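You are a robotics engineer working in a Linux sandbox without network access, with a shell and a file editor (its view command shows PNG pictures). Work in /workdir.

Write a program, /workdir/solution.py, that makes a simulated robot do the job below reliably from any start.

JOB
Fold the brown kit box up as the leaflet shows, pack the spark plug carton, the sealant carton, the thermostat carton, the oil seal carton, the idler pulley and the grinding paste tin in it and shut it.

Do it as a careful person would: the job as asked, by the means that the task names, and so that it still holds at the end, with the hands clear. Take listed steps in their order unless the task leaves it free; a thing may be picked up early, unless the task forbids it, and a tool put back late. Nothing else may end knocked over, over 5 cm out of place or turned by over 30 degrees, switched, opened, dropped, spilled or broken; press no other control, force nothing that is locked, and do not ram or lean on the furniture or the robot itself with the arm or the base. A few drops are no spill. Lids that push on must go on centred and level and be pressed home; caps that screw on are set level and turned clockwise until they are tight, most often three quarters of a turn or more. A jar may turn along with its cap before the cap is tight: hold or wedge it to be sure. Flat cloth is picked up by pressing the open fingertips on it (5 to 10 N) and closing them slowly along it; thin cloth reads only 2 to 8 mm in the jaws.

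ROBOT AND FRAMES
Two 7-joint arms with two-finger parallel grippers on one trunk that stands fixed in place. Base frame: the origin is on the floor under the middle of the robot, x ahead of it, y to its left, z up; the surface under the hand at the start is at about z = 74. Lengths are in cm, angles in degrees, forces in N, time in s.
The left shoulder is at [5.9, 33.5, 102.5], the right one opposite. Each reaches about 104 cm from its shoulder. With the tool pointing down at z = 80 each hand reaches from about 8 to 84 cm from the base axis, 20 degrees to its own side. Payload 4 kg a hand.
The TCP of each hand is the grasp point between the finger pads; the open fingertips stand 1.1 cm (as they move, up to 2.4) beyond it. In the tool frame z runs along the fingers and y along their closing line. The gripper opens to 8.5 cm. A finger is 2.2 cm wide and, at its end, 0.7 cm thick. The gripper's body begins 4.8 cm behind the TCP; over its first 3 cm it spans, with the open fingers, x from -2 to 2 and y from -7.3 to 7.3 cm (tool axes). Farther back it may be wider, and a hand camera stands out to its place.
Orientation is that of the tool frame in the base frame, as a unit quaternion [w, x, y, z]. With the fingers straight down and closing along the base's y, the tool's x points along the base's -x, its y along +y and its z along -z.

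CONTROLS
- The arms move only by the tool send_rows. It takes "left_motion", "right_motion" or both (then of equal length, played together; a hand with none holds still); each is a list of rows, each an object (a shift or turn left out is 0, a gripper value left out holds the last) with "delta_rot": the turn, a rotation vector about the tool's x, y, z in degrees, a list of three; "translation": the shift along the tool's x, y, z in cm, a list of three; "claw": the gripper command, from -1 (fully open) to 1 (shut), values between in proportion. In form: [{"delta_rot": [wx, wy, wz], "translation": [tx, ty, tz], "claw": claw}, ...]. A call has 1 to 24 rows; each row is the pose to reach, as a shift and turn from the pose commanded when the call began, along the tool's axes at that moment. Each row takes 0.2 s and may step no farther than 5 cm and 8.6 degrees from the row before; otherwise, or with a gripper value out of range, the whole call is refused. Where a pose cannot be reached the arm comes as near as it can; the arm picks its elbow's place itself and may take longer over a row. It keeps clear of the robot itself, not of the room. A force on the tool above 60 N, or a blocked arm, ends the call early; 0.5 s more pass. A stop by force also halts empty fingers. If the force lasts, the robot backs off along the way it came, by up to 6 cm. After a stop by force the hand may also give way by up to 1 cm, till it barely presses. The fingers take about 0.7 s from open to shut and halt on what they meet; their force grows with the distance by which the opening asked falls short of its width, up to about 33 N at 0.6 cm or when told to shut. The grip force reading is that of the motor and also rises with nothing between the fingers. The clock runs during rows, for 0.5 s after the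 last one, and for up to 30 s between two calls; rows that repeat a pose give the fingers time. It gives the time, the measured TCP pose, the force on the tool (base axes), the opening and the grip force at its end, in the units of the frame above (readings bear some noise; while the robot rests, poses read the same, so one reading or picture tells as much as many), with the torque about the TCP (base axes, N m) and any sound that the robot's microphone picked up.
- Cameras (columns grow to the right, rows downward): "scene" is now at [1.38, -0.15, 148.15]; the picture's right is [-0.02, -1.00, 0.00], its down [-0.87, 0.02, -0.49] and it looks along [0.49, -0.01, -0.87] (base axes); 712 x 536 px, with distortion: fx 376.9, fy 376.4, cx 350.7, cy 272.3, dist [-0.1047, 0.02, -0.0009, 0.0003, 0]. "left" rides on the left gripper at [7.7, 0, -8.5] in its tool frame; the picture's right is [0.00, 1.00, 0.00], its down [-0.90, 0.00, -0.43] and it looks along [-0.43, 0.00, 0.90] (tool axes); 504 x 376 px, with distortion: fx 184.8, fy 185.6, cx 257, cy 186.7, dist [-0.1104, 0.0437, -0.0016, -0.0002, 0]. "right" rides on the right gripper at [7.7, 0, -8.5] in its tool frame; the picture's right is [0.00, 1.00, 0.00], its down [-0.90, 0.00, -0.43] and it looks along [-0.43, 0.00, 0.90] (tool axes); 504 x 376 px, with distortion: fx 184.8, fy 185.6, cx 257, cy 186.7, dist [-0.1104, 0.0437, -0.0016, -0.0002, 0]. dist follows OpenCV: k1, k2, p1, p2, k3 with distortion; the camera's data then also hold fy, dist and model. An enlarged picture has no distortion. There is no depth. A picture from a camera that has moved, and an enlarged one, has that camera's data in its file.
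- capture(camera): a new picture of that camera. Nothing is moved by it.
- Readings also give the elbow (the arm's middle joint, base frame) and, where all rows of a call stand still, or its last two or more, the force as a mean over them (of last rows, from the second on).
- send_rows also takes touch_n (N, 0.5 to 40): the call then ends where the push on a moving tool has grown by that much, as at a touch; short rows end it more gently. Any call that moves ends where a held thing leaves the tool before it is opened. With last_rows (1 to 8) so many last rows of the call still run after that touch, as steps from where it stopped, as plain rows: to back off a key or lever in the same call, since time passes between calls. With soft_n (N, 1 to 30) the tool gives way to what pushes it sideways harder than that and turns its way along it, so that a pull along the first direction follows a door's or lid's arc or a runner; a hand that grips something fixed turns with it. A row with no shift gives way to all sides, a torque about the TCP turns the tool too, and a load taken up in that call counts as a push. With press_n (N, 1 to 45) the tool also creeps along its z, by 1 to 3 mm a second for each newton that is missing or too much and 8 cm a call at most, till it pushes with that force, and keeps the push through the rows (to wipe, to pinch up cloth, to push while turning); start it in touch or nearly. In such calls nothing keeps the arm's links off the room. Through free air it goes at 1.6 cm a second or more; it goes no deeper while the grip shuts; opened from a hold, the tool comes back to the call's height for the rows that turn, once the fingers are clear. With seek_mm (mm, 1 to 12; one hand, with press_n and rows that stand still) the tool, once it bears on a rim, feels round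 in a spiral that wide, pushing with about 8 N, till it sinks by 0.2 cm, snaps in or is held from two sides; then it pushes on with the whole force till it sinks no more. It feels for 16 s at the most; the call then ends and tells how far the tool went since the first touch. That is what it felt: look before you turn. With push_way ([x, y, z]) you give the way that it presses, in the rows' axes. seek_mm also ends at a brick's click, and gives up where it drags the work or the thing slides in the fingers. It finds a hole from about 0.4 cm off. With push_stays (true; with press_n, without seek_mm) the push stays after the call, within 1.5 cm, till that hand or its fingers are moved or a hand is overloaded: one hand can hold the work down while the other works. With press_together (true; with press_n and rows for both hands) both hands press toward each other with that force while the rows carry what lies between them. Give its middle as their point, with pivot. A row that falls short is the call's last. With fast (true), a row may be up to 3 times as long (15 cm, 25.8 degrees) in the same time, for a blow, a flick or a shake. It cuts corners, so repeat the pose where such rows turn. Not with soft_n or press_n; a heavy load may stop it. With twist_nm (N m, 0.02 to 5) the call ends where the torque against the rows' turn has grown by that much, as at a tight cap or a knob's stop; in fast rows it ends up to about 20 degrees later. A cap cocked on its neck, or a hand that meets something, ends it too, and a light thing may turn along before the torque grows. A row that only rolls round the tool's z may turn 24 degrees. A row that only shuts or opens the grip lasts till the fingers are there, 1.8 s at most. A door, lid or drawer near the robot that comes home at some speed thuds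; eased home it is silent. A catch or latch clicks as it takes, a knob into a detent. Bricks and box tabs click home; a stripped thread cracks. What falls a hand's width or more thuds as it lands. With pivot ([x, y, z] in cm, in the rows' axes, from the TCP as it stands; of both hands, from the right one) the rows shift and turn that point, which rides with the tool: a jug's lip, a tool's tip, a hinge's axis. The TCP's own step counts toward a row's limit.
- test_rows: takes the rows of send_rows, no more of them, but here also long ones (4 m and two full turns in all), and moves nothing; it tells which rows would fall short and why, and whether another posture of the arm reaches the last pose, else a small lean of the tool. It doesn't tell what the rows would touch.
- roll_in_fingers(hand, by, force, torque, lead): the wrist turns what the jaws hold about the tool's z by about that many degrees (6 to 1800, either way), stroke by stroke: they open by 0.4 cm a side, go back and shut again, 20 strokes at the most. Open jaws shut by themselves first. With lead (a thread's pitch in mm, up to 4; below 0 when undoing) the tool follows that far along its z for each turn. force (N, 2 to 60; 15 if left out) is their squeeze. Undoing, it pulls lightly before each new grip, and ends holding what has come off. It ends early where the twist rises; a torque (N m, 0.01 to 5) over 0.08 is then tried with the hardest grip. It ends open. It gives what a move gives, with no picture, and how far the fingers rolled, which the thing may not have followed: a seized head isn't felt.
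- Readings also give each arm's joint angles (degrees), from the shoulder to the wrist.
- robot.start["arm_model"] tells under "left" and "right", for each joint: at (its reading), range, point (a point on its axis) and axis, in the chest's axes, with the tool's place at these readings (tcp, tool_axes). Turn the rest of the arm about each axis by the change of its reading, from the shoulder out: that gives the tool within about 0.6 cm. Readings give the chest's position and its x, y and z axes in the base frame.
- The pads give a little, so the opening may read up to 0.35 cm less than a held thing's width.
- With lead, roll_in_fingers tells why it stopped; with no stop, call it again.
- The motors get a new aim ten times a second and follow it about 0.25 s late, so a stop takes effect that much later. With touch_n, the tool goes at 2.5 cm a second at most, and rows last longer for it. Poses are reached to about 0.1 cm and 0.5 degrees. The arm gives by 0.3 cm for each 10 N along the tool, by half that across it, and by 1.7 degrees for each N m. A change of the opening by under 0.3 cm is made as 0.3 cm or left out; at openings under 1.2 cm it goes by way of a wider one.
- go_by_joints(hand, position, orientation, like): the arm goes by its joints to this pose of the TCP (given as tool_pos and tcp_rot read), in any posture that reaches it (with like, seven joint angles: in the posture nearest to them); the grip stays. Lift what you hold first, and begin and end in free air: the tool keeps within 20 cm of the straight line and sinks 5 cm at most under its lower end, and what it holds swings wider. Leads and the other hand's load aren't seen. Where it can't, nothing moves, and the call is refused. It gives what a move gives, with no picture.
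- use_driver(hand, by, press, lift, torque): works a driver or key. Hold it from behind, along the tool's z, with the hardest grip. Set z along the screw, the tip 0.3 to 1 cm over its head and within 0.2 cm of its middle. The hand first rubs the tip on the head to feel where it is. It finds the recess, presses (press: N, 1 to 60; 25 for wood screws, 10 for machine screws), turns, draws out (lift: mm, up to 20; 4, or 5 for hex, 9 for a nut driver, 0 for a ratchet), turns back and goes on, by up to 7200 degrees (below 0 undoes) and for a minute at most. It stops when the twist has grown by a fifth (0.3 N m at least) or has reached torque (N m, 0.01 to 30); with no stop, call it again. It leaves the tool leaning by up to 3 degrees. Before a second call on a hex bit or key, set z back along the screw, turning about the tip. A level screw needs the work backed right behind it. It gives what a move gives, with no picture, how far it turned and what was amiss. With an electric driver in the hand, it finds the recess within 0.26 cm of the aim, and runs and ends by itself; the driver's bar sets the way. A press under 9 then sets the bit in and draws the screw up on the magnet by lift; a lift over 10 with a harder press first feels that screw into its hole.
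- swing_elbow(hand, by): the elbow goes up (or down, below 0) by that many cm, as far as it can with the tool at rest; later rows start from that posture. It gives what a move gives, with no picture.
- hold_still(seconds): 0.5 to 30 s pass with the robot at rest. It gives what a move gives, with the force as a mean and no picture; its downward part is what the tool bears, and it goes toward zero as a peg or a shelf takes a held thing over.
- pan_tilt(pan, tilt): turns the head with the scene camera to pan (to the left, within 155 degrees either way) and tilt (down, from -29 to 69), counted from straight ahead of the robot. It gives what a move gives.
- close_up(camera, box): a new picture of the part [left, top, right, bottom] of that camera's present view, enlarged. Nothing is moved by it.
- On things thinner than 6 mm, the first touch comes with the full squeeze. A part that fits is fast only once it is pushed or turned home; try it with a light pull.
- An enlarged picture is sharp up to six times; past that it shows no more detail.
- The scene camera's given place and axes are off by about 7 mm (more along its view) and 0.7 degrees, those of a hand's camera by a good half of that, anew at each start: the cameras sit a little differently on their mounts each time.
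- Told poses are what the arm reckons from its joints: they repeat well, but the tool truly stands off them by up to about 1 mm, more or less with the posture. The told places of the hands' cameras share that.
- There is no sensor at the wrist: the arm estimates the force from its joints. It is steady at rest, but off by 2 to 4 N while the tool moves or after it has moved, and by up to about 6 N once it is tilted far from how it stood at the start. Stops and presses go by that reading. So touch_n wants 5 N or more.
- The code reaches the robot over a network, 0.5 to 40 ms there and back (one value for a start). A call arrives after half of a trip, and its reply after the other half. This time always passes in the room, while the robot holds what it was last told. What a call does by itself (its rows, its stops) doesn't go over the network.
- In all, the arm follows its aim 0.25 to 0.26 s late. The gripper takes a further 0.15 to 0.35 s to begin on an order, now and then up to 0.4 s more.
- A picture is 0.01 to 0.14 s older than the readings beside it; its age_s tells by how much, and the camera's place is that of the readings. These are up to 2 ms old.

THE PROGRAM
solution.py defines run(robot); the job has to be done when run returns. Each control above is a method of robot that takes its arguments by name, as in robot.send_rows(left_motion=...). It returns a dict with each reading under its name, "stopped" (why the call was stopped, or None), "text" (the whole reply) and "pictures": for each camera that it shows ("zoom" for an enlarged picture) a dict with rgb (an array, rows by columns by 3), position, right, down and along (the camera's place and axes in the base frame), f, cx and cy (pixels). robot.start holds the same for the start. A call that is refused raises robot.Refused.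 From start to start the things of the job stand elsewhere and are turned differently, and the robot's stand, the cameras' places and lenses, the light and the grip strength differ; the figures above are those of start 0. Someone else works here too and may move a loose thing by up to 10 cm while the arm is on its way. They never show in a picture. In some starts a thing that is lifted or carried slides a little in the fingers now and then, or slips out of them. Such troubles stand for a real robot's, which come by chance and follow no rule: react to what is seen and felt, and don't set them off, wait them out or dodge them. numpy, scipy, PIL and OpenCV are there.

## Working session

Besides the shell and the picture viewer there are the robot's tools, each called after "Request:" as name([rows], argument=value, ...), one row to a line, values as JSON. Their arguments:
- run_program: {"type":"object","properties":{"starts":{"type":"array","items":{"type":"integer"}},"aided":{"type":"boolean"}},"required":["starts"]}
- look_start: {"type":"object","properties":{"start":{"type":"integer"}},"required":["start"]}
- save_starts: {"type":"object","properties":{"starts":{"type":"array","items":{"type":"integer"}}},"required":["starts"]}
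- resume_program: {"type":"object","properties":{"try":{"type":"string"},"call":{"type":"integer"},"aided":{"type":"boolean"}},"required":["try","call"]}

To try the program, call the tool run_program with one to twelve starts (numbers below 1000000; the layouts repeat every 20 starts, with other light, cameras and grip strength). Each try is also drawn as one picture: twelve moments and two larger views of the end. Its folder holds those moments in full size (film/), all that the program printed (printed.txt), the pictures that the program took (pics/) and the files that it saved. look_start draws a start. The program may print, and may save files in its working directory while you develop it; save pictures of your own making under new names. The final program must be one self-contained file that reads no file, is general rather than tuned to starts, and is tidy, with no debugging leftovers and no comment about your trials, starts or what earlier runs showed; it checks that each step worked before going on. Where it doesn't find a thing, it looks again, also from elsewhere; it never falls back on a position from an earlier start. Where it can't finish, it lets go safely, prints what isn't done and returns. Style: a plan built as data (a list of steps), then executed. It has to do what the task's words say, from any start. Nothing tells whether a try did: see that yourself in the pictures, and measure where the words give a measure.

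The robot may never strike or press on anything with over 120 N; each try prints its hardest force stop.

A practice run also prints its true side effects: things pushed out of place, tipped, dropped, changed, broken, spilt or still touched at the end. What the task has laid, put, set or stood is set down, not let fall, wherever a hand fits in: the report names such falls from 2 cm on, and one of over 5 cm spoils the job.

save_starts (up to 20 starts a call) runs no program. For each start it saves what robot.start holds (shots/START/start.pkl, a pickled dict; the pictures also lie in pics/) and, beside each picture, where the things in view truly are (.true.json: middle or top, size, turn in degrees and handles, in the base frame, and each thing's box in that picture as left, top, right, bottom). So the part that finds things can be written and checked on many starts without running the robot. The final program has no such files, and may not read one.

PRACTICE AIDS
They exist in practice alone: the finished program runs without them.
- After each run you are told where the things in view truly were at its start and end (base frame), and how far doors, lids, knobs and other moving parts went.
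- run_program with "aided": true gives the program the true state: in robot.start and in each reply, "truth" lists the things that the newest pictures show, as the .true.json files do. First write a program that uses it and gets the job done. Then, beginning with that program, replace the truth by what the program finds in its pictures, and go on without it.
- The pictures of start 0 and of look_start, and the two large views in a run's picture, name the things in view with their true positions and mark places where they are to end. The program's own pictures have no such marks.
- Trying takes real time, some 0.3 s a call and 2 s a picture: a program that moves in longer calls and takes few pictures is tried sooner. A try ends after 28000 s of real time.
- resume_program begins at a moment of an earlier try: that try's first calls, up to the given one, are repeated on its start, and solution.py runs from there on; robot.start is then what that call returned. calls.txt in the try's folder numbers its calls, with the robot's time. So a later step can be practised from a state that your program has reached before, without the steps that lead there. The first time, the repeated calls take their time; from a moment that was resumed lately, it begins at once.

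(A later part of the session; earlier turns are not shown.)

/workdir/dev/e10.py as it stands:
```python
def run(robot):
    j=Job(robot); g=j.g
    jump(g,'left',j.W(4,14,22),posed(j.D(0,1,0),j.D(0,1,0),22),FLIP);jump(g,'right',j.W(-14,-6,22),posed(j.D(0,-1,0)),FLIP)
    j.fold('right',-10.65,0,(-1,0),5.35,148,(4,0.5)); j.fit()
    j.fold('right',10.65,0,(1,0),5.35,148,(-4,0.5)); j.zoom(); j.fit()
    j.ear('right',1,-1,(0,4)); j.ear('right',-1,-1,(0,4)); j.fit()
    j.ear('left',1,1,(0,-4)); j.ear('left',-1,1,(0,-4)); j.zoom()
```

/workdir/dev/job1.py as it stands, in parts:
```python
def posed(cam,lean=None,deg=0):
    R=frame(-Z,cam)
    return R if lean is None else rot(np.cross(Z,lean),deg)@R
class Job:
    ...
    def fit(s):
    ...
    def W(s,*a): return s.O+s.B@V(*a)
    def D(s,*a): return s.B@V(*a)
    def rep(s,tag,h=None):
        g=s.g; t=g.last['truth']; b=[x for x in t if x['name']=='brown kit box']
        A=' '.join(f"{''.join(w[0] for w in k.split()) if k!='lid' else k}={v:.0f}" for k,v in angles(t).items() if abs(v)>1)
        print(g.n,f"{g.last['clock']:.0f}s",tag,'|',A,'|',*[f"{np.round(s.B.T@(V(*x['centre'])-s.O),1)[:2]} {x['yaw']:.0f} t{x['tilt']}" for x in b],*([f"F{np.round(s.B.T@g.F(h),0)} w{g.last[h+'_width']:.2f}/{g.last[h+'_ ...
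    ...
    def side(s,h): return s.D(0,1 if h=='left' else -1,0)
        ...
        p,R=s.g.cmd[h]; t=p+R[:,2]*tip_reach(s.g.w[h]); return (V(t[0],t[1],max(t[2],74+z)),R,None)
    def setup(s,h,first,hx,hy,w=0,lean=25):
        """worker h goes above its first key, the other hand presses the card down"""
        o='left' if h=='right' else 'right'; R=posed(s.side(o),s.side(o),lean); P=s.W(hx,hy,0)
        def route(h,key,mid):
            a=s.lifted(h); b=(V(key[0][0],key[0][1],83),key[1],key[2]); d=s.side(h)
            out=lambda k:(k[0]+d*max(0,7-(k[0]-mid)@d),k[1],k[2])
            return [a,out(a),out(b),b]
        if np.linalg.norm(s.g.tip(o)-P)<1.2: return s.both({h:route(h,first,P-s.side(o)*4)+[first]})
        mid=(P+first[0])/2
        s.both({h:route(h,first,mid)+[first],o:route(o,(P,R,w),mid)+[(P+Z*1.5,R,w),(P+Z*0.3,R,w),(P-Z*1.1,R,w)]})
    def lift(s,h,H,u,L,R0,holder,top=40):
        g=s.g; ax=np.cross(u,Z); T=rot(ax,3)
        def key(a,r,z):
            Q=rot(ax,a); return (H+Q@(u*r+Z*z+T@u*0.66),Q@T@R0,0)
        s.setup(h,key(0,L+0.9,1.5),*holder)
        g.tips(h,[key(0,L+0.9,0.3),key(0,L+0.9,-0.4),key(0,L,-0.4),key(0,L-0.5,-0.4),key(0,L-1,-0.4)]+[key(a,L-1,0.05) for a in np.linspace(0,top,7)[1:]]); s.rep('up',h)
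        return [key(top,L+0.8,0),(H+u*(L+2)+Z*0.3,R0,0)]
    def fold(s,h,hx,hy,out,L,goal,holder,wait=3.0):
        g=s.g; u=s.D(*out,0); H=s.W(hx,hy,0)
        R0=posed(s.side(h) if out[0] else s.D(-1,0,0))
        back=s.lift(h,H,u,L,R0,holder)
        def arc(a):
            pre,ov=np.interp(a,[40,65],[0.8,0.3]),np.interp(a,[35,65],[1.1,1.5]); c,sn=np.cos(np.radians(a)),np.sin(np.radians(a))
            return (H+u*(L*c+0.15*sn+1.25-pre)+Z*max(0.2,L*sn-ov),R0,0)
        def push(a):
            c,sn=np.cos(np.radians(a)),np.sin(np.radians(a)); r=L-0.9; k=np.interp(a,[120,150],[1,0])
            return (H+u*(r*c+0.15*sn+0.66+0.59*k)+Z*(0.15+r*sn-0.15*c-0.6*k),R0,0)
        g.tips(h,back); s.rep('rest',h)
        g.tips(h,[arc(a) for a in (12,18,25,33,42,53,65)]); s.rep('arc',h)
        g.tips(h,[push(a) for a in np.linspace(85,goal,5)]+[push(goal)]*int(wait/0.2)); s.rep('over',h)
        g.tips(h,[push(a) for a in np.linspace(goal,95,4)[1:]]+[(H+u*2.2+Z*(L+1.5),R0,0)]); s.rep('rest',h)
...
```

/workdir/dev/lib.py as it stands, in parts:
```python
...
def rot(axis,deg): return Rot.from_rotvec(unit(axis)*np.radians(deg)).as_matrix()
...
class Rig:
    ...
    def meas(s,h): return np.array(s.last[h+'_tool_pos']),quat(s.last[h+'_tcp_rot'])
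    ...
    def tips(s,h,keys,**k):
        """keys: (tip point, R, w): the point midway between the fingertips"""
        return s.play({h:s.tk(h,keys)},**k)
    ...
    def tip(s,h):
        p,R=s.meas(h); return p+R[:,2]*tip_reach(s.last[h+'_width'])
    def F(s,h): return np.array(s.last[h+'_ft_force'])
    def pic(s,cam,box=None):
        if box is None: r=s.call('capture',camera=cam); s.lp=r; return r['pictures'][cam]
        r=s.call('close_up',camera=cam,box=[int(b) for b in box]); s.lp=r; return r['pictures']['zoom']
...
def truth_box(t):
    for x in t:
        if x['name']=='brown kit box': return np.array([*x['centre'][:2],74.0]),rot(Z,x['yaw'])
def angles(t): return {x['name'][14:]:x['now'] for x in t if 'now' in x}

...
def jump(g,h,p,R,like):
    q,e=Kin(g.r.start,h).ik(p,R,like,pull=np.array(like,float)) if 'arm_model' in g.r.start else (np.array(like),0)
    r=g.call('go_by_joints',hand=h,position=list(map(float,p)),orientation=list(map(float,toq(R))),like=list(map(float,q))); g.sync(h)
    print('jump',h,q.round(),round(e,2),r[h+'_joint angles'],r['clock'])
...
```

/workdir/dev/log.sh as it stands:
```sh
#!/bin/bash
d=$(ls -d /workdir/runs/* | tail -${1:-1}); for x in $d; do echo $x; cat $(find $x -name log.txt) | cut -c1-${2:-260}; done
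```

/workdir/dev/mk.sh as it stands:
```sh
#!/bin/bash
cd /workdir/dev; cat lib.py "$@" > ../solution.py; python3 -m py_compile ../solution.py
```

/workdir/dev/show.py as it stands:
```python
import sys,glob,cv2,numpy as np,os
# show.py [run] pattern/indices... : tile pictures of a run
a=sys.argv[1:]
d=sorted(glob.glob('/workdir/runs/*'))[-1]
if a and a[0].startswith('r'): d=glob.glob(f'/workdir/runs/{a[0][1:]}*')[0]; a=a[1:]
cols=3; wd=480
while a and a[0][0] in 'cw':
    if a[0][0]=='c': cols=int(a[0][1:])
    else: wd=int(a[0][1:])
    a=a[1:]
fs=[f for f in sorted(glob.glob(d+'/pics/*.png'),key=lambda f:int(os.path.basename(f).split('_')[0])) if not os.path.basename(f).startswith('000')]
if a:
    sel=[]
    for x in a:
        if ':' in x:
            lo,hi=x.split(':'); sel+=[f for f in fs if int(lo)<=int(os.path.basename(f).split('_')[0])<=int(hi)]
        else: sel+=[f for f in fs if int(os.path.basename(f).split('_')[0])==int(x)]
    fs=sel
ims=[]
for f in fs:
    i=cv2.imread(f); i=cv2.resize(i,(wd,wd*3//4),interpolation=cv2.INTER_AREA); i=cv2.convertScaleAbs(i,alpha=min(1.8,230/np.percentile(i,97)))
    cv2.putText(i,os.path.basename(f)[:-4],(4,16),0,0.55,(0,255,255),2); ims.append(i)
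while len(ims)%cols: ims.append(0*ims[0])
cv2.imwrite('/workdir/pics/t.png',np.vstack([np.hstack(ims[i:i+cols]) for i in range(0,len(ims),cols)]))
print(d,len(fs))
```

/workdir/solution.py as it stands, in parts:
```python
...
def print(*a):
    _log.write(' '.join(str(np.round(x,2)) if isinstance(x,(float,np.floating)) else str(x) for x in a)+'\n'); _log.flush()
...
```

Request:
resume_program(try="020_start8", call=3, aided=true)

```text
start 8: the program ran to its end; ended at 72 s after 35 calls; force stops 0; side effects: kit box is still touched; picture: runs/021_start8/film.png
truly, at the start (base frame, cm): brown kit box middle [57.3, -7.8, 74.1], turned -12.0 degrees; spark plug carton middle [50.3, 32.0, 75.2], turned -80.0 degrees; brown kit box inside top [57.3, -7.6, 74.3], turned -12.0 degrees; sealant carton middle [82.1, 26.1, 75.1], turned 116.0 degrees; thermostat carton middle [42.3, -30.4, 75.4], turned -28.0 degrees; oil seal carton middle [47.0, -42.9, 74.9], turned 136.0 degrees; idler pulley middle [72.9, -37.5, 75.2], turned 147.0 degrees; grinding paste tin middle [60.2, 37.0, 75.2], turned -136.0 degrees; brown kit box inner wall middle [53.8, -24.1, 74.1], turned to -0.0 degrees (shut 90.0, open 0.0); brown kit box wall top middle [54.4, -21.3, 74.1], turned to -0.0 degrees (shut 90.0, open 0.0); brown kit box front wall middle [55.0, -18.4, 74.1], turned to -0.0 degrees (shut 90.0, open 0.0); brown kit box right front ear middle [68.1, -21.1, 74.1], turned to -0.0 degrees (shut 90.0, open 0.0); brown kit box left lid wing middle [49.8, 15.8, 74.1], turned to 0.0 degrees (shut 90.0, open 0.0); brown kit box left front ear middle [42.0, -15.5, 74.1], turned to -0.0 degrees (shut 90.0, open 0.0); brown kit box lid middle [61.7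, 12.9, 74.1], turned to 0.0 degrees (shut 90.0, open 0.0); brown kit box lid flap middle [63.8, 22.5, 74.1], turned to 0.0 degrees (shut 90.0, open 0.0)
truly, at the end (base frame, cm): brown kit box middle [58.4, -8.2, 74.1], turned -11.0 degrees; spark plug carton middle [50.3, 32.0, 75.2], turned -80.0 degrees; brown kit box inside top [58.4, -8.0, 74.3], turned -11.0 degrees; sealant carton middle [82.1, 26.1, 75.1], turned 116.0 degrees; thermostat carton middle [42.3, -30.4, 75.4], turned -28.0 degrees; oil seal carton middle [47.0, -42.9, 74.9], turned 136.0 degrees; idler pulley middle [72.9, -37.5, 75.2], turned 147.0 degrees; grinding paste tin middle [60.2, 37.0, 75.2], turned -136.0 degrees; brown kit box left side middle [45.3, -5.6, 74.2], turned to 0.4 degrees (shut 90.0, open 0.0); brown kit box right side middle [71.4, -10.7, 74.2], turned to 0.3 degrees (shut 90.0, open 0.0); brown kit box back wall middle [60.4, 2.5, 74.1], turned to 0.1 degrees (shut 90.0, open 0.0); brown kit box left front ear middle [43.2, -16.1, 74.2], turned to 0.0 degrees (shut 90.0, open 0.0); brown kit box left back ear middle [47.4, 5.0, 74.2], turned to 0.1 degrees (shut 90.0, open 0.0); brown kit box front wall middle [56.3, -18.8, 74.2], turned to 0.3 degrees (shut 90.0, open 0.0); brown kit box right back ear middle [73.5, -0.2, 74.2], turned to 0.4 degrees (shut 90.0, open 0.0); brown kit box right front ear middle [69.3, -21.3, 74.2], turned to 0.0 degrees (shut 90.0, open 0.0)
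truly, parts that move: brown kit box inner wall turns from 90 (shut) to 0 (open) degrees: -0 at the start, -0 to -0 on the way, -0 at the end; brown kit box wall top turns from 90 (shut) to 0 (open) degrees: -0 at the start, -0 to -0 on the way, -0 at the end; brown kit box front wall turns from 90 (shut) to 0 (open) degrees: -0 at the start, -0 to 0.3 on the way, 0.3 at the end; brown kit box right front ear turns from 90 (shut) to 0 (open) degrees: -0 at the start, -0 to -0 on the way, 0 at the end; brown kit box left lid wing turns from 90 (shut) to 0 (open) degrees: 0 at the start, 0 to 0 on the way, 0 at the end; brown kit box left front ear turns from 90 (shut) to 0 (open) degrees: -0 at the start, -0 to -0 on the way, 0 at the end; brown kit box lid turns from 90 (shut) to 0 (open) degrees: 0 at the start, 0 to 0 on the way, 0 at the end; brown kit box lid flap turns from 90 (shut) to 0 (open) degrees: 0 at the start, 0 to 0 on the way, 0 at the end
```

```bash
cd /workdir; dev/log.sh 1 200
```

```text
/workdir/runs/021_start8
2 25s hold |  | [0.1 0. ] -12 t0 F[-12.   5.  36.] w0.00/23 tip[4.  0.4 0.7]
5 (6.5, 13) {'t0': 3, 'dz': 0.4, 'push': 1.0, 'dwell': 0, 'z': 0.05} [ 0.02 -0.03  0.1 ] 0.8 F[-0.  0.] z1.29 [57.8 -8. ] rest 0.8 -12.0
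8 (3, 6, 9.5, 13) {'t0': 3, 'dz': 0.4, 'push': 1.0, 'dwell': 0, 'z': 0.05} [0.02 0.03 0.1 ] 10.8 F[11. -1.] z1.10 [57.9 -8. ] rest 0.0 -12.0
11 (1, 2.5, 4.5, 7, 10, 13) {'t0': 3, 'dz': 0.4, 'push': 1.0, 'dwell': 0, 'z': 0.05} [ 0.01 -0.04  0.06] 11.4 F[11. -2.] z1.20 [57.9 -8. ] rest 0.0 -12.0
14 (6.5, 13) {'t0': 3, 'dz': 0.4, 'push': 1.0, 'dwell': 3, 'z': 0.05} [ 0.   -0.05  0.01] 0.0 F[ 0. -0.] z1.25 [58.  -8.1] rest 0.0 -11.8
17 (3, 6, 9.5, 13) {'t0': 3, 'dz': 0.4, 'push': 1.0, 'dwell': 3, 'z': 0.05} [ 0.   -0.03  0.03] 10.6 F[12. -2.] z1.11 [58.  -8.1] rest 0.0 -11.8
20 (3, 6, 9.5, 13) {'t0': 0, 'dz': 0.4, 'push': 1.0, 'dwell': 0, 'z': 0.05} [0.04 0.04 0.  ] 9.6 F[11. -1.] z1.04 [58.  -8.1] rest 0.0 -11.8
23 (3, 6, 9.5, 13) {'t0': -3, 'dz': 0.4, 'push': 1.0, 'dwell': 0, 'z': 0.05} [ 0.09 -0.04 -0.  ] 0.9 F[ 0. -0.] z1.15 [58.  -8.1] rest 0.9 -11.8
26 (3, 6, 9.5, 13) {'t0': 3, 'dz': 0.4, 'push': 1.5, 'dwell': 0, 'z': 0.05} [ 0.03 -0.01 -0.02] 9.0 F[17.  0.] z0.91 [58.4 -8.2] rest 0.0 -11.8
29 (3, 6, 9.5, 13) {'t0': 3, 'dz': 0.15, 'push': 1.0, 'dwell': 0, 'z': 0.05} [ 0.1  -0.04 -0.01] 0.2 F[ 0. -1.] z1.20 [58.4 -8.2] rest 0.2 -11.0
32 (3, 6, 9.5, 13) {'t0': 3, 'dz': 0.8, 'push': 1.0, 'dwell': 0, 'z': 0.05} [ 0.12 -0.02  0.03] 10.5 F[16. -1.] z1.08 [58.4 -8.2] rest 0.0 -11.0
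35 (3, 6, 9.5, 13) {'t0': 3, 'dz': 0.4, 'push': 0.5, 'dwell': 0, 'z': 0.05} [ 0.06 -0.06 -0.04] 0.4 F[ 1. -1.] z1.29 [58.4 -8.2] rest 0.4 -11.0
```

```bash
cd /workdir/dev; python3 - <<'E'
s=open('/workdir/dev/job1.py').read()
i=s.index("    def lift(");k=s.index("    def fold(")
s=s[:i]+'''    def lift(s,h,H,u,L,R0,holder,top=38):
        g=s.g; ax=np.cross(u,Z)
        def key(a,r,z):
            Q=rot(ax,a); T=rot(ax,np.interp(a,[0,3,6,9,13],[8,8.5,9.5,11.5,15]) if a<13 else a+2); return (H+Q@(u*r+Z*z)+T@u*0.66,T@R0,0)
        s.setup(h,key(0,L+0.9,1.5),*holder)
        g.tips(h,[key(0,L+0.9,0.3),key(0,L+0.9,-0.5),key(0,L,-0.5),key(0,L-0.6,-0.5),key(0,L-1.1,-0.5)]+[key(a,L-1.1,0) for a in [0.5,3,6,9,12.5,*np.arange(16,top,4),top]]); s.rep('up',h)
        return [key(top,L+0.8,0),(H+u*(L+2)+Z*0.3,R0,0)]
'''+s[k:]
s=s.replace("(P-Z*1.1,R,w)","(P-Z*0.7,R,w)")
open('/workdir/dev/job1.py','w').write(s)
s=open('/workdir/dev/e10.py').read()
s=s.replace("    jump(g","    if 'arm_model' in robot.start and g.last['clock']<1: jump(g")
open('/workdir/dev/e10.py','w').write(s)
E
./mk.sh job1.py e10.py
```

```text
(no output)
```

Request:
resume_program(try="020_start8", call=2, aided=true)

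```text
start 8: the program crashed; ended at 24 s after 1 calls; force stops 0; side effects: kit box is still touched; picture: runs/022_start8/film.png
truly, at the start (base frame, cm): brown kit box middle [57.3, -7.8, 74.1], turned -12.0 degrees; spark plug carton middle [50.3, 32.0, 75.2], turned -80.0 degrees; brown kit box inside top [57.3, -7.6, 74.3], turned -12.0 degrees; sealant carton middle [82.1, 26.1, 75.1], turned 116.0 degrees; thermostat carton middle [42.3, -30.4, 75.4], turned -28.0 degrees; oil seal carton middle [47.0, -42.9, 74.9], turned 136.0 degrees; idler pulley middle [72.9, -37.5, 75.2], turned 147.0 degrees; grinding paste tin middle [60.2, 37.0, 75.2], turned -136.0 degrees; brown kit box inner wall middle [53.8, -24.1, 74.1], turned to -0.0 degrees (shut 90.0, open 0.0); brown kit box wall top middle [54.4, -21.3, 74.1], turned to -0.0 degrees (shut 90.0, open 0.0); brown kit box front wall middle [55.0, -18.4, 74.1], turned to -0.0 degrees (shut 90.0, open 0.0); brown kit box right front ear middle [68.1, -21.1, 74.1], turned to -0.0 degrees (shut 90.0, open 0.0); brown kit box left lid wing middle [49.8, 15.8, 74.1], turned to 0.0 degrees (shut 90.0, open 0.0); brown kit box left front ear middle [42.0, -15.5, 74.1], turned to -0.0 degrees (shut 90.0, open 0.0); brown kit box lid middle [61.7, 12.9, 74.1], turned to 0.0 degrees (shut 90.0, open 0.0); brown kit box lid flap middle [63.8, 22.5, 74.1], turned to 0.0 degrees (shut 90.0, open 0.0)
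truly, at the end (base frame, cm): brown kit box middle [57.3, -7.8, 74.1], turned -12.0 degrees; spark plug carton middle [50.3, 32.0, 75.2], turned -80.0 degrees; brown kit box inside top [57.4, -7.6, 74.3], turned -12.0 degrees; sealant carton middle [82.1, 26.1, 75.1], turned 116.0 degrees; thermostat carton middle [42.3, -30.4, 75.4], turned -28.0 degrees; oil seal carton middle [47.0, -42.9, 74.9], turned 136.0 degrees; idler pulley middle [72.9, -37.5, 75.2], turned 147.0 degrees; grinding paste tin middle [60.2, 37.0, 75.2], turned -136.0 degrees; brown kit box left side middle [44.3, -5.0, 74.1], turned to 0.0 degrees (shut 90.0, open 0.0); brown kit box right side middle [70.3, -10.6, 74.1], turned to 0.0 degrees (shut 90.0, open 0.0); brown kit box back wall middle [59.6, 2.8, 74.1], turned to 0.0 degrees (shut 90.0, open 0.0); brown kit box left front ear middle [42.1, -15.5, 74.2], turned to -0.0 degrees (shut 90.0, open 0.0); brown kit box left back ear middle [46.6, 5.5, 74.1], turned to 0.0 degrees (shut 90.0, open 0.0); brown kit box front wall middle [55.1, -18.4, 74.1], turned to 0.0 degrees (shut 90.0, open 0.0); brown kit box right back ear middle [72.6, -0.1, 74.1], turned to 0.0 degrees (shut 90.0, open 0.0); brown kit box right front ear middle [68.1, -21.1, 74.2], turned to 0.0 degrees (shut 90.0, open 0.0)
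truly, parts that move: brown kit box inner wall turns from 90 (shut) to 0 (open) degrees: -0 at the start, -0 to -0 on the way, -0 at the end; brown kit box wall top turns from 90 (shut) to 0 (open) degrees: -0 at the start, -0 to -0 on the way, -0 at the end; brown kit box front wall turns from 90 (shut) to 0 (open) degrees: -0 at the start, -0 to -0 on the way, 0 at the end; brown kit box right front ear turns from 90 (shut) to 0 (open) degrees: -0 at the start, -0 to -0 on the way, 0 at the end; brown kit box left lid wing turns from 90 (shut) to 0 (open) degrees: 0 at the start, 0 to 0 on the way, 0 at the end; brown kit box left front ear turns from 90 (shut) to 0 (open) degrees: -0 at the start, -0 to -0 on the way, -0 at the end; brown kit box lid turns from 90 (shut) to 0 (open) degrees: 0 at the start, 0 to 0 on the way, 0 at the end; brown kit box lid flap turns from 90 (shut) to 0 (open) degrees: 0 at the start, 0 to 0 on the way, 0 at the end
Traceback (most recent call last):
  File "solution.py", line 237, in run
    j.fold('right',-10.65,0,(-1,0),5.35,148,(4,0.5)); j.fit()
    ~~~~~~^^^^^^^^^^^^^^^^^^^^^^^^^^^^^^^^^^^^^^^^^^
  File "solution.py", line 215, in fold
    back=s.lift(h,H,u,L,R0,holder)
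  File "solution.py", line 210, in lift
    g.tips(h,[key(0,L+0.9,0.3),key(0,L+0.9,-0.5),key(0,L,-0.5),key(0,L-0.6,-0.5),key(0,L-1.1,-0.5)]+[key(a,L-1.1,0) for a in [0.5,3,6,9,12.5,*np.arange(16,top,4),top]]); s.rep('up',h)
    ~~~~~~^^^^^^^^^^^^^^^^^^^^^^^^^^^^^^^^^^^^^^^^^^^^^^^^^^^^^^^^^^^^^^^^^^^^^^^^^^^^^^^^^^^^^^^^^^^^^^^^^^^^^^^^^^^^^^^^^^^^^^^^^^^^^^^^^^^^^^^^^^^^^^^^^^^^^^^^^^^^^^
  File "solution.py", line 56, in tips
    return s.play({h:s.tk(h,keys)},**k)
           ~~~~~~^^^^^^^^^^^^^^^^^^^^^^
  File "solution.py", line 40, in play
    if min(gaps)<0.9: raise RuntimeError('hands too near')
                      ^^^^^^^^^^^^^^^^^^^^^^^^^^^^^^^^^^^^
RuntimeError: hands too near
```

```bash
cd /workdir; dev/log.sh 1 200; python3 dev/show.py c2 w600
```

```text
/workdir/runs/022_start8
  GAP 0.8 row 16 of 17Traceback (most recent call last):
  File "/workdir/dev/show.py", line 24, in <module>
    cv2.imwrite('/workdir/pics/t.png',np.vstack([np.hstack(ims[i:i+cols]) for i in range(0,len(ims),cols)]))
                                      ~~~~~~~~~^^^^^^^^^^^^^^^^^^^^^^^^^^^^^^^^^^^^^^^^^^^^^^^^^^^^^^^^^^^^
    return _nx.concatenate(arrs, 0, dtype=dtype, casting=casting)
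           ~~~~~~~~~~~~~~~^^^^^^^^^^^^^^^^^^^^^^^^^^^^^^^^^^^^^^^
ValueError: need at least one array to concatenate
```

```bash
cd /workdir/dev; cat > fake.py <<'E'
# dry run of solution.py on a robot that only follows its rows
import sys,pickle,json,runpy,os,numpy as np
from scipy.spatial.transform import Rotation as Rot
n=int(sys.argv[1]) if len(sys.argv)>1 else 8
class Fake:
    class Refused(Exception): pass
    def __init__(s):
        s.start=pickle.load(open(f'/workdir/shots/{n}/start.pkl','rb'))
        t=json.load(open(f'/workdir/shots/{n}/pics/000_scene.true.json')); s.start['truth']=t if isinstance(t,list) else t['things']
        s.s=dict(s.start)
    def out(s): return dict(s.s)
    def go_by_joints(s,hand,position,orientation,like): s.s[hand+'_tool_pos']=position; s.s[hand+'_tcp_rot']=orientation; s.s['clock']+=11; return s.out()
    def send_rows(s,**k):
        for h in('left','right'):
            if h+'_motion' in k:
                rows=k[h+'_motion']; assert 1<=len(rows)<=24
                pt,pr=np.zeros(3),Rot.identity()
                for r in rows:
                    t=np.array(r.get('translation',[0,0,0]));q=Rot.from_rotvec(np.radians(r.get('delta_rot',[0,0,0])))
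                    m=3 if k.get('fast') else 1
                    assert np.linalg.norm(t-pt)<=5*m and np.degrees((pr.inv()*q).magnitude())<=8.6*m,(t,pt); pt,pr=t,q
                    if 'claw' in r: s.s[h+'_width']=(1-r['claw'])*4.25
                q=s.s[h+'_tcp_rot']; R=Rot.from_quat([*q[1:],q[0]])
                s.s[h+'_tool_pos']=(np.array(s.s[h+'_tool_pos'])+R.apply(pt)).tolist(); x=(R*pr).as_quat(); s.s[h+'_tcp_rot']=[x[3],*x[:3]]
        s.s['clock']+=0.5+0.2*len(rows); return s.out()
    def capture(s,camera): return s.out()
    def close_up(s,camera,box): r=s.out(); r['pictures']={'zoom':s.start['pictures'][camera]}; return r
    def hold_still(s,seconds): s.s['clock']+=seconds; return s.out()
os.makedirs('/tmp/fake',exist_ok=True); os.chdir('/tmp/fake')
try: runpy.run_path('/workdir/solution.py')['run'](Fake())
finally: print(''.join(l[:110].rstrip('\n')+'\n' for l in open('log.txt') if 'GAP' in l or len(sys.argv)>2 or True))
E
sed -i 's/top=38/top=35/; s/def setup(s,h,first,hx,hy,w=0,lean=25)/def setup(s,h,first,hx,hy,lean=25,w=0)/' job1.py; sed -i 's/(4,0.5)/(4.5,1,32)/; s/(-4,0.5)/(-4.5,1,32)/' e10.py; ./mk.sh job1.py e10.py; python3 fake.py | cut -c1-40
```

```text
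jump left [  -6.   66.  -79.   49. -134.
jump right [ -13.   43.  -78.   96. -137
4 28s up |  | [0. 0.] -12 t0 F[0. 0. 0.]
5 30s rest |  | [0. 0.] -12 t0 F[0. 0. 0
6 32s arc |  | [0. 0.] -12 t0 F[0. 0. 0.
7 36s over |  | [0. 0.] -12 t0 F[0. 0. 0
8 38s rest |  | [0. 0.] -12 t0 F[0. 0. 0
10 46s up |  | [0. 0.] -12 t0 F[0. 0. 0.
11 47s rest |  | [0. 0.] -12 t0 F[0. 0. 
12 49s arc |  | [0. 0.] -12 t0 F[0. 0. 0
13 54s over |  | [0. 0.] -12 t0 F[0. 0. 
14 55s rest |  | [0. 0.] -12 t0 F[0. 0. 
19 64s ear over |  | [0. 0.] -12 t0 F[0.
20 65s ear rest |  | [0. 0.] -12 t0 F[0.
23 73s ear over |  | [0. 0.] -12 t0 F[0.
24 75s ear rest |  | [0. 0.] -12 t0 F[0.
27 84s ear over |  | [0. 0.] -12 t0 F[0.
28 85s ear rest |  | [0. 0.] -12 t0 F[0.
31 93s ear over |  | [0. 0.] -12 t0 F[0.
32 95s ear rest |  | [0. 0.] -12 t0 F[0.
```

Request:
resume_program(try="020_start8", call=2, aided=true)

```text
start 8: the program ran to its end; ended at 99 s after 31 calls; force stops 0; side effects: none; picture: runs/023_start8/film.png
truly, at the start (base frame, cm): brown kit box middle [57.3, -7.8, 74.1], turned -12.0 degrees; spark plug carton middle [50.3, 32.0, 75.2], turned -80.0 degrees; brown kit box inside top [57.3, -7.6, 74.3], turned -12.0 degrees; sealant carton middle [82.1, 26.1, 75.1], turned 116.0 degrees; thermostat carton middle [42.3, -30.4, 75.4], turned -28.0 degrees; oil seal carton middle [47.0, -42.9, 74.9], turned 136.0 degrees; idler pulley middle [72.9, -37.5, 75.2], turned 147.0 degrees; grinding paste tin middle [60.2, 37.0, 75.2], turned -136.0 degrees; brown kit box inner wall middle [53.8, -24.1, 74.1], turned to -0.0 degrees (shut 90.0, open 0.0); brown kit box wall top middle [54.4, -21.3, 74.1], turned to -0.0 degrees (shut 90.0, open 0.0); brown kit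 box front wall middle [55.0, -18.4, 74.1], turned to -0.0 degrees (shut 90.0, open 0.0); brown kit box right front ear middle [68.1, -21.1, 74.1], turned to -0.0 degrees (shut 90.0, open 0.0); brown kit box left lid wing middle [49.8, 15.8, 74.1], turned to 0.0 degrees (shut 90.0, open 0.0); brown kit box left front ear middle [42.0, -15.5, 74.1], turned to -0.0 degrees (shut 90.0, open 0.0); brown kit box lid middle [61.7, 12.9, 74.1], turned to 0.0 degrees (shut 90.0, open 0.0); brown kit box lid flap middle [63.8, 22.5, 74.1], turned to 0.0 degrees (shut 90.0, open 0.0)
truly, at the end (base frame, cm): brown kit box middle [57.6, -7.9, 74.1], turned -12.0 degrees; spark plug carton middle [50.3, 32.0, 75.2], turned -80.0 degrees; brown kit box inside top [57.6, -7.7, 74.3], turned -12.0 degrees; sealant carton middle [82.1, 26.1, 75.1], turned 116.0 degrees; thermostat carton middle [42.3, -30.4, 75.4], turned -28.0 degrees; oil seal carton middle [47.0, -42.9, 74.9], turned 136.0 degrees; idler pulley middle [72.9, -37.5, 75.2], turned 147.0 degrees; grinding paste tin middle [60.2, 37.0, 75.2], turned -136.0 degrees; brown kit box front wall middle [55.3, -18.5, 74.2], turned to 0.1 degrees (shut 90.0, open 0.0); brown kit box wall top middle [54.7, -21.4, 74.2], turned to 0.0 degrees (shut 90.0, open 0.0); brown kit box inner wall middle [54.0, -24.3, 74.2], turned to 0.0 degrees (shut 90.0, open 0.0); brown kit box right side middle [70.6, -10.8, 74.2], turned to 0.5 degrees (shut 90.0, open 0.0); brown kit box right front ear middle [68.3, -21.3, 74.2], turned to -0.0 degrees (shut 90.0, open 0.0); brown kit box left side middle [44.6, -5.1, 74.2], turned to 0.1 degrees (shut 90.0, open 0.0); brown kit box left front ear middle [42.3, -15.6, 74.2], turned to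 0.0 degrees (shut 90.0, open 0.0); brown kit box left back ear middle [46.9, 5.4, 74.2], turned to 0.1 degrees (shut 90.0, open 0.0)
truly, parts that move: brown kit box inner wall turns from 90 (shut) to 0 (open) degrees: -0 at the start, -0 to -0 on the way, 0 at the end; brown kit box wall top turns from 90 (shut) to 0 (open) degrees: -0 at the start, -0 to -0 on the way, 0 at the end; brown kit box front wall turns from 90 (shut) to 0 (open) degrees: -0 at the start, -0 to 0.1 on the way, 0.1 at the end; brown kit box right front ear turns from 90 (shut) to 0 (open) degrees: -0 at the start, -0 to -0 on the way, -0 at the end; brown kit box left lid wing turns from 90 (shut) to 0 (open) degrees: 0 at the start, 0 to 0 on the way, 0 at the end; brown kit box left front ear turns from 90 (shut) to 0 (open) degrees: -0 at the start, -0 to -0 on the way, 0 at the end; brown kit box lid turns from 90 (shut) to 0 (open) degrees: 0 at the start, 0 to 0 on the way, 0 at the end; brown kit box lid flap turns from 90 (shut) to 0 (open) degrees: 0 at the start, 0 to 0 on the way, 0 at the end
```

```bash
cd /workdir; dev/log.sh 1 200; python3 dev/show.py c2 w600
```

```text
/workdir/runs/023_start8
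2 28s up |  | [0.5 0. ] -12 t0 F[ 0.  0. -1.] w0.00/26 tip[-14.7  -0.1   2.9]
3 30s rest |  | [0.5 0. ] -12 t0 F[-1. -0. -1.] w0.00/26 tip[-17.9  -0.2   0.3]
4 32s arc |  | [0.5 0. ] -12 t0 F[-1. -0.  0.] w0.00/26 tip[-14.   -0.1   3.4]
5 36s over |  | [0.5 0. ] -12 t0 F[-2.  1.  1.] w0.00/27 tip[-7.7 -0.1  2.6]
6 38s rest |  | [0.5 0. ] -12 t0 F[-0. -0. -1.] w0.00/26 tip[-12.9  -0.1   6.9]
8 45s up |  | [-0.2 -0. ] -12 t0 F[-0. -2. -1.] w0.00/26 tip[14.6 -0.   2.9]
9 48s rest |  | [-0.2 -0.1] -12 t0 F[-2. -1.  0.] w0.00/26 tip[17.9 -0.1  0.4]
10 50s arc |  | [-0.2 -0.1] -12 t0 F[ 1. -1.  0.] w0.00/26 tip[14.  -0.1  3.4]
11 54s over |  | [-0.2 -0.1] -12 t0 F[ 0. -1.  0.] w0.00/27 tip[ 7.6 -0.   2.6]
12 55s rest |  | [-0.2 -0.1] -12 t0 F[ 1.  0. -1.] w0.00/27 tip[12.8  0.   6.9]
17 64s ear over |  | [0. 0.] -12 t0 F[-0.  1. -0.] w0.00/27 tip[ 7.5 -5.2  2. ]
18 66s ear rest |  | [0. 0.] -12 t0 F[-0. -0.  0.] w0.00/27 tip[  7.2 -10.    9. ]
21 75s ear over |  | [0. 0.] -12 t0 F[-0. -1. -1.] w0.00/26 tip[-7.6 -5.2  2. ]
22 77s ear rest |  | [0. 0.] -12 t0 F[-0. -0. -1.] w0.00/26 tip[ -7.2 -10.1   9.1]
25 86s ear over |  | [-0.   0.1] -12 t0 F[0. 0. 0.] w0.00/26 tip[5.2 5.1 9.3]
26 88s ear rest |  | [-0.   0.1] -12 t0 F[ 0.  1. -1.] w0.00/26 tip[ 4.9 10.3 16. ]
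29 97s ear over |  | [-0.   0.1] -12 t0 F[0. 1. 0.] w0.00/26 tip[-9.9  5.1  9.4]
30 98s ear rest |  | [-0.   0.1] -12 t0 F[ 0. -1. -0.] w0.00/26 tip[-9.6 10.5 16. ]
/workdir/runs/023_start8 3
```

```bash
cd /workdir/dev; cat > e11.py <<'E'
def trial(j,name,h,hx,hy,out,L,mode,t0,k=1.0,dz=0.5,push=1.1,pic=False):
    g=j.g; u=j.D(*out,0); H=j.W(hx,hy,0); ax=np.cross(u,Z); R0=posed(j.D(0,-1,0)); w=0; d=u*0.66
    if mode=='pad': w=6.5; d=-u*w/2
    if mode=='side': R0=posed(u); d=u*1.1
    def key(a,r,z):
        Q=rot(ax,a); T=rot(ax,t0+k*a); return (H+Q@(u*r+Z*z)+T@d,T@R0,w)
    g.tips(h,[key(0,L+0.9,2.5),key(0,L+0.9,1.5)])
    g.tips(h,[key(0,L+0.9,0.8)],free=True); F0=g.F(h)
    def rec():
        t=g.last['truth']; p,R=g.meas(h); c=g.tip(h)-(R@R0.T)@d-H; F=g.F(h)-F0
        return f"{angles(t).get(name):.1f} N{F@u:.0f} V{F[2]:.1f} r{c@u:.2f} z{c[2]:.2f}"
    g.tips(h,[key(0,L+0.9,-dz),key(0,L,-dz),key(0,L-0.6,-dz),key(0,L-push,-dz)]); o=[rec()]
    if pic: g.pic('right',[150,170,350,320]); 
    for a in (0,2,4,7,11):
        g.tips(h,[key(a,L-push,0)]); o.append(rec())
    g.tips(h,[key(11,L+0.9,0.5)])
    print(g.n,mode,t0,k,push,' | '.join(o))
def run(robot):
    j=Job(robot); g=j.g
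    R=posed(j.side('left'),j.side('left'),25)
    g.tips('left',[(j.W(4,0.5,1.5),R,0)]); g.tips('left',[(j.W(4,0.5,-1.1),R,0)],free=True,step=1); j.rep('hold','left')
    for a in (('back',3),('back',8,0),('back',0,0),('pad',-4),('pad',-4,0),('side',3),('side',3,0)):
        j.fit(); trial(j,'left side','right',-10.65,0,(-1,0),5.35,*a,pic=True)
E
./mk.sh job1.py e11.py
```

```text
(no output)
```

Request:
resume_program(try="020_start8", call=3, aided=true)

```text
start 8: the program ran to its end; ended at 85 s after 72 calls; force stops 0; side effects: kit box is still touched; picture: runs/024_start8/film.png
truly, at the start (base frame, cm): brown kit box middle [57.3, -7.8, 74.1], turned -12.0 degrees; spark plug carton middle [50.3, 32.0, 75.2], turned -80.0 degrees; brown kit box inside top [57.3, -7.6, 74.3], turned -12.0 degrees; sealant carton middle [82.1, 26.1, 75.1], turned 116.0 degrees; thermostat carton middle [42.3, -30.4, 75.4], turned -28.0 degrees; oil seal carton middle [47.0, -42.9, 74.9], turned 136.0 degrees; idler pulley middle [72.9, -37.5, 75.2], turned 147.0 degrees; grinding paste tin middle [60.2, 37.0, 75.2], turned -136.0 degrees; brown kit box inner wall middle [53.8, -24.1, 74.1], turned to -0.0 degrees (shut 90.0, open 0.0); brown kit box wall top middle [54.4, -21.3, 74.1], turned to -0.0 degrees (shut 90.0, open 0.0); brown kit box front wall middle [55.0, -18.4, 74.1], turned to -0.0 degrees (shut 90.0, open 0.0); brown kit box right front ear middle [68.1, -21.1, 74.1], turned to -0.0 degrees (shut 90.0, open 0.0); brown kit box left lid wing middle [49.8, 15.8, 74.1], turned to 0.0 degrees (shut 90.0, open 0.0); brown kit box left front ear middle [42.0, -15.5, 74.1], turned to -0.0 degrees (shut 90.0, open 0.0); brown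 kit box lid middle [61.7, 12.9, 74.1], turned to 0.0 degrees (shut 90.0, open 0.0); brown kit box lid flap middle [63.8, 22.5, 74.1], turned to 0.0 degrees (shut 90.0, open 0.0)
truly, at the end (base frame, cm): brown kit box middle [60.7, -8.6, 74.1], turned -9.0 degrees; spark plug carton middle [50.3, 32.0, 75.2], turned -80.0 degrees; brown kit box inside top [60.8, -8.4, 74.3], turned -9.0 degrees; sealant carton middle [82.1, 26.1, 75.1], turned 116.0 degrees; thermostat carton middle [42.3, -30.4, 75.4], turned -28.0 degrees; oil seal carton middle [47.0, -42.9, 74.9], turned 136.0 degrees; idler pulley middle [72.9, -37.5, 75.2], turned 147.0 degrees; grinding paste tin middle [60.2, 37.0, 75.2], turned -136.0 degrees; brown kit box left side middle [47.6, -6.4, 74.2], turned to 1.3 degrees (shut 90.0, open 0.0); brown kit box back wall middle [62.5, 2.1, 74.1], turned to 0.0 degrees (shut 90.0, open 0.0); brown kit box left back ear middle [49.4, 4.2, 74.2], turned to 0.1 degrees (shut 90.0, open 0.0); brown kit box right side middle [73.9, -10.8, 74.2], turned to 0.1 degrees (shut 90.0, open 0.0); brown kit box front wall middle [59.0, -19.3, 74.2], turned to 0.0 degrees (shut 90.0, open 0.0); brown kit box left front ear middle [45.9, -17.0, 74.2], turned to 0.0 degrees (shut 90.0, open 0.0); brown kit box right back ear middle [75.6, -0.1, 74.2], turned to 0.2 degrees (shut 90.0, open 0.0); brown kit box wall top middle [58.5, -22.2, 74.2], turned to -0.0 degrees (shut 90.0, open 0.0)
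truly, parts that move: brown kit box inner wall turns from 90 (shut) to 0 (open) degrees: -0 at the start, -0 to -0 on the way, -0 at the end; brown kit box wall top turns from 90 (shut) to 0 (open) degrees: -0 at the start, -0 to -0 on the way, -0 at the end; brown kit box front wall turns from 90 (shut) to 0 (open) degrees: -0 at the start, -0 to 0.1 on the way, 0 at the end; brown kit box right front ear turns from 90 (shut) to 0 (open) degrees: -0 at the start, -0 to -0 on the way, -0 at the end; brown kit box left lid wing turns from 90 (shut) to 0 (open) degrees: 0 at the start, 0 to 0 on the way, 0 at the end; brown kit box left front ear turns from 90 (shut) to 0 (open) degrees: -0 at the start, -0 to -0 on the way, 0 at the end; brown kit box lid turns from 90 (shut) to 0 (open) degrees: 0 at the start, 0 to 0 on the way, 0 at the end; brown kit box lid flap turns from 90 (shut) to 0 (open) degrees: 0 at the start, 0 to 0 on the way, 0 at the end
```

```bash
cd /workdir; dev/log.sh 1 250; python3 dev/show.py c4 w380
```

```text
/workdir/runs/024_start8
2 25s hold |  | [0.1 0. ] -12 t0 F[-12.   5.  36.] w0.00/23 tip[4.  0.4 0.7]
12 back 3 1.0 1.1 0.0 N13 V10.9 r5.03 z-0.06 | 0.1 N10 V1.7 r4.89 z-0.03 | 1.3 N8 V-0.1 r4.84 z0.05 | 2.9 N8 V0.1 r4.83 z0.21 | 4.4 N10 V-0.9 r4.82 z0.37 | 7.7 N10 V-0.5 r4.79 z0.66
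22 back 8 0 1.1 0.1 N15 V8.9 r5.12 z-0.08 | 0.3 N13 V-0.7 r5.07 z-0.06 | 1.6 N12 V-1.6 r5.07 z0.06 | 2.9 N12 V-2.0 r5.04 z0.17 | 5.1 N12 V-2.6 r4.99 z0.40 | 8.6 N11 V-2.8 r4.95 z0.72
32 back 0 0 1.1 -0.0 N13 V11.4 r5.09 z-0.04 | 0.1 N11 V0.9 r5.06 z-0.03 | 0.3 N11 V-0.7 r5.02 z0.00 | 1.7 N11 V-1.0 r5.01 z0.13 | 3.9 N11 V-2.2 r4.99 z0.31 | 7.3 N11 V-2.5 r4.96 z0.62
  GAP 2.4 row 0 of 1
  GAP 2.1 row 0 of 1
  GAP 1.6 row 0 of 1
  GAP 1.1 row 0 of 1
  stopped 42 stopped in row 1 (right hand): the held thing left the tool; the commanded pose is now the measured one
42 pad -4 1.0 1.1 0.0 N14 V9.1 r5.07 z0.02 | 0.1 N12 V0.4 r5.10 z0.03 | 1.7 N13 V0.3 r5.10 z0.19 | 4.0 N13 V1.7 r5.08 z0.38 | 7.1 N14 V3.0 r5.04 z0.67 | 12.2 N13 V5.1 r4.95 z1.13
52 pad -4 0 1.1 -0.0 N6 V7.6 r4.77 z0.02 | 0.0 N1 V-1.7 r4.40 z0.05 | 0.8 N1 V-3.3 r4.29 z0.11 | 2.4 N-0 V-3.1 r4.31 z0.32 | 1.2 N-1 V-3.4 r4.38 z0.59 | 1.2 N-2 V-4.0 r4.29 z0.89
62 side 3 1.0 1.1 0.2 N9 V9.8 r4.68 z-0.01 | 0.0 N3 V-0.3 r4.40 z0.01 | 0.6 N2 V-1.2 r4.31 z0.13 | 0.7 N-1 V-1.0 r4.17 z0.35 | 0.6 N-1 V-2.1 r4.23 z0.52 | 0.6 N-2 V-2.2 r4.22 z0.85
72 side 3 0 1.1 0.0 N10 V10.2 r4.69 z-0.02 | -0.0 N3 V0.4 r4.39 z-0.01 | 0.0 N3 V-1.9 r4.38 z-0.01 | 1.7 N2 V-3.0 r4.33 z0.23 | 1.3 N-1 V-1.1 r4.30 z0.42 | 1.3 N0 V-1.4 r4.20 z0.72
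/workdir/runs/024_start8 7
```

```bash
cd /workdir/dev; cat > e11.py <<'E'
def trial(j,name,h,hx,hy,out,L,groups,dz=0.5,push=1.1):
    g=j.g; u=j.D(*out,0); H=j.W(hx,hy,0); ax=np.cross(u,Z); R0=posed(j.D(0,-1,0)); w=0; d=u*0.66
    def key(a,r,z):
        Q=rot(ax,a); T=rot(ax,np.interp(a,[0,3,6,9,13],[8,8.5,9.5,11.5,15]) if a<13 else a+2); return (H+Q@(u*r+Z*z)+T@u*0.66,T@R0,0)
    j.setup(h,key(0,L+0.9,1.5),-hx*0.42,1,32); F0=g.F(h); j.rep('hold','left')
    def rec():
        t=g.last['truth']; p,R=g.meas(h); c=g.tip(h)-(R@R0.T)@d-H; F=g.F(h)-F0
        return f"{angles(t).get(name):.1f} N{F@u:.0f} V{F[2]:.1f} r{c@u:.2f} z{c[2]:.2f} box{(truth_box(t)[0]-j.O)@u:.1f}"
    pre=[key(0,L+0.9,0.3),key(0,L+0.9,-0.5),key(0,L,-0.5),key(0,L-0.6,-0.5),key(0,L-push,-0.5)]; o=[]
    for A in groups:
        g.tips(h,pre+[key(a,L-push,0) for a in A]); o.append(rec()); pre=[]
    g.tips(h,[key(A[-1],L+0.9,0.5)])
    print(g.n,push,groups,' | '.join(o),'rest',angles(g.last['truth']).get(name))
    return angles(g.last['truth']).get(name)
def run(robot):
    j=Job(robot); g=j.g
    for name,sx in (('left side',-1),('right side',1)):
        for G,p in (([[0.5,3,6],[9,12.5],[16],[20],[24,28]],1.1),([[],[0.5,3,6],[9,12.5],[16],[20],[24,28]],1.1),([[],[0.5,3,6],[9,12.5],[16],[20],[24,28]],1.7)):
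            j.fit()
            if trial(j,name,'right',sx*10.65,0,(sx,0),5.35,G,push=p)>3: break
E
./mk.sh job1.py e11.py
```

```text
(no output)
```

Request:
resume_program(try="020_start8", call=2, aided=true)

```text
start 8: the program ran to its end; ended at 72 s after 38 calls; force stops 0; side effects: kit box is still touched; picture: runs/025_start8/film.png
truly, at the start (base frame, cm): brown kit box middle [57.3, -7.8, 74.1], turned -12.0 degrees; spark plug carton middle [50.3, 32.0, 75.2], turned -80.0 degrees; brown kit box inside top [57.3, -7.6, 74.3], turned -12.0 degrees; sealant carton middle [82.1, 26.1, 75.1], turned 116.0 degrees; thermostat carton middle [42.3, -30.4, 75.4], turned -28.0 degrees; oil seal carton middle [47.0, -42.9, 74.9], turned 136.0 degrees; idler pulley middle [72.9, -37.5, 75.2], turned 147.0 degrees; grinding paste tin middle [60.2, 37.0, 75.2], turned -136.0 degrees; brown kit box inner wall middle [53.8, -24.1, 74.1], turned to -0.0 degrees (shut 90.0, open 0.0); brown kit box wall top middle [54.4, -21.3, 74.1], turned to -0.0 degrees (shut 90.0, open 0.0); brown kit box front wall middle [55.0, -18.4, 74.1], turned to -0.0 degrees (shut 90.0, open 0.0); brown kit box right front ear middle [68.1, -21.1, 74.1], turned to -0.0 degrees (shut 90.0, open 0.0); brown kit box left lid wing middle [49.8, 15.8, 74.1], turned to 0.0 degrees (shut 90.0, open 0.0); brown kit box left front ear middle [42.0, -15.5, 74.1], turned to -0.0 degrees (shut 90.0, open 0.0); brown kit box lid middle [61.7, 12.9, 74.1], turned to 0.0 degrees (shut 90.0, open 0.0); brown kit box lid flap middle [63.8, 22.5, 74.1], turned to 0.0 degrees (shut 90.0, open 0.0)
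truly, at the end (base frame, cm): brown kit box middle [58.3, -8.3, 74.1], turned -12.0 degrees; spark plug carton middle [50.3, 32.0, 75.2], turned -80.0 degrees; brown kit box inside top [58.3, -8.1, 74.3], turned -12.0 degrees; sealant carton middle [82.1, 26.1, 75.1], turned 116.0 degrees; thermostat carton middle [42.3, -30.4, 75.4], turned -28.0 degrees; oil seal carton middle [47.0, -42.9, 74.9], turned 136.0 degrees; idler pulley middle [72.9, -37.5, 75.2], turned 147.0 degrees; grinding paste tin middle [60.2, 37.0, 75.2], turned -136.0 degrees; brown kit box right side middle [71.3, -11.0, 74.3], turned to 4.0 degrees (shut 90.0, open 0.0); brown kit box left side middle [45.2, -5.6, 74.2], turned to 0.1 degrees (shut 90.0, open 0.0); brown kit box back wall middle [60.5, 2.3, 74.1], turned to 0.1 degrees (shut 90.0, open 0.0); brown kit box right back ear middle [73.5, -0.4, 74.3], turned to 0.1 degrees (shut 90.0, open 0.0); brown kit box right front ear middle [69.1, -21.5, 74.3], turned to 0.0 degrees (shut 90.0, open 0.0); brown kit box left back ear middle [47.4, 4.9, 74.2], turned to 0.1 degrees (shut 90.0, open 0.0); brown kit box front wall middle [56.1, -18.9, 74.2], turned to 0.1 degrees (shut 90.0, open 0.0); brown kit box left front ear middle [43.1, -16.1, 74.2], turned to 0.0 degrees (shut 90.0, open 0.0)
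truly, parts that move: brown kit box inner wall turns from 90 (shut) to 0 (open) degrees: -0 at the start, -0 to -0 on the way, -0 at the end; brown kit box wall top turns from 90 (shut) to 0 (open) degrees: -0 at the start, -0 to -0 on the way, -0 at the end; brown kit box front wall turns from 90 (shut) to 0 (open) degrees: -0 at the start, -0 to 0.2 on the way, 0.1 at the end; brown kit box right front ear turns from 90 (shut) to 0 (open) degrees: -0 at the start, -0 to -0 on the way, 0 at the end; brown kit box left lid wing turns from 90 (shut) to 0 (open) degrees: 0 at the start, 0 to 0 on the way, 0 at the end; brown kit box left front ear turns from 90 (shut) to 0 (open) degrees: -0 at the start, -0 to -0 on the way, 0 at the end; brown kit box lid turns from 90 (shut) to 0 (open) degrees: 0 at the start, 0 to 0 on the way, 0 at the end; brown kit box lid flap turns from 90 (shut) to 0 (open) degrees: 0 at the start, 0 to 0 on the way, 0 at the end
```

```bash
cd /workdir; dev/log.sh 1 350
```

```text
/workdir/runs/025_start8
1 24s hold |  | [0. 0.] -12 t0 F[-7.  3. 22.] w0.00/23 tip[4.3 0.9 0.8]
7 1.1 [[0.5, 3, 6], [9, 12.5], [16], [20], [24, 28]] 4.9 N5 V-2.2 r4.70 z0.37 box-0.4 | 9.1 N6 V-1.9 r4.62 z0.81 box-0.5 | 0.0 N-1 V0.4 r4.05 z1.17 box-0.5 | 0.0 N-1 V0.8 r3.99 z1.44 box-0.5 | 0.0 N-0 V-0.4 r3.73 z2.06 box-0.5 rest 0.0
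8 34s hold |  | [0. 0.] -12 t0 F[ 1.  0. 19.] w0.00/23 tip[4.3 0.9 0.8]
15 1.1 [[], [0.5, 3, 6], [9, 12.5], [16], [20], [24, 28]] -0.0 N12 V10.9 r5.15 z-0.07 box0.0 | 3.5 N8 V-3.5 r4.96 z0.27 box-0.2 | 9.6 N8 V-3.3 r4.89 z0.82 box-0.2 | 11.8 N8 V-2.6 r4.83 z1.01 box-0.2 | 14.4 N9 V-3.4 r4.71 z1.31 box-0.3 | 0.0 N-0 V-1.3 r3.71 z1.97 box-0.3 rest 0.0
16 43s hold |  | [0. 0.] -11 t0 F[ 4. -1. 18.] w0.00/23 tip[4.2 0.9 0.8]
23 1.7 [[], [0.5, 3, 6], [9, 12.5], [16], [20], [24, 28]] -0.0 N22 V13.5 r5.02 z-0.06 box-0.1 | 3.5 N13 V-1.7 r4.56 z0.25 box-0.6 | 7.5 N13 V-1.4 r4.48 z0.61 box-0.6 | 9.3 N15 V-0.9 r4.47 z0.80 box-0.6 | 0.1 N-0 V-0.8 r3.48 z1.18 box-0.7 | 0.1 N-0 V-0.4 r3.29 z1.69 box-0.7 rest 0.1
24 54s hold |  | [-0.3 -0.1] -11 t0 F[-5.  4. 24.] w0.00/23 tip[-4.6  0.9  0.8]
30 1.1 [[0.5, 3, 6], [9, 12.5], [16], [20], [24, 28]] 6.8 N9 V0.0 r4.83 z0.55 box-0.3 | 11.6 N9 V-2.5 r4.77 z0.99 box-0.3 | 13.8 N10 V-2.1 r4.71 z1.22 box-0.4 | 0.0 N-1 V0.3 r4.02 z1.50 box-0.4 | 0.0 N-1 V0.8 r3.76 z2.01 box-0.4 rest 0.0
31 65s hold |  | [0. 0.] -11 t0 F[-5.  4. 24.] w0.00/23 tip[-4.2  0.9  0.8]
38 1.1 [[], [0.5, 3, 6], [9, 12.5], [16], [20], [24, 28]] 0.0 N14 V3.8 r5.18 z-0.04 box0.0 | 7.6 N12 V0.5 r5.06 z0.63 box-0.1 | 11.7 N12 V-0.3 r5.04 z1.02 box-0.1 | 14.7 N13 V-0.5 r4.97 z1.28 box-0.1 | 18.7 N13 V0.0 r4.87 z1.67 box-0.1 | 4.0 N0 V-0.2 r3.73 z1.88 box-0.1 rest 4.0
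```

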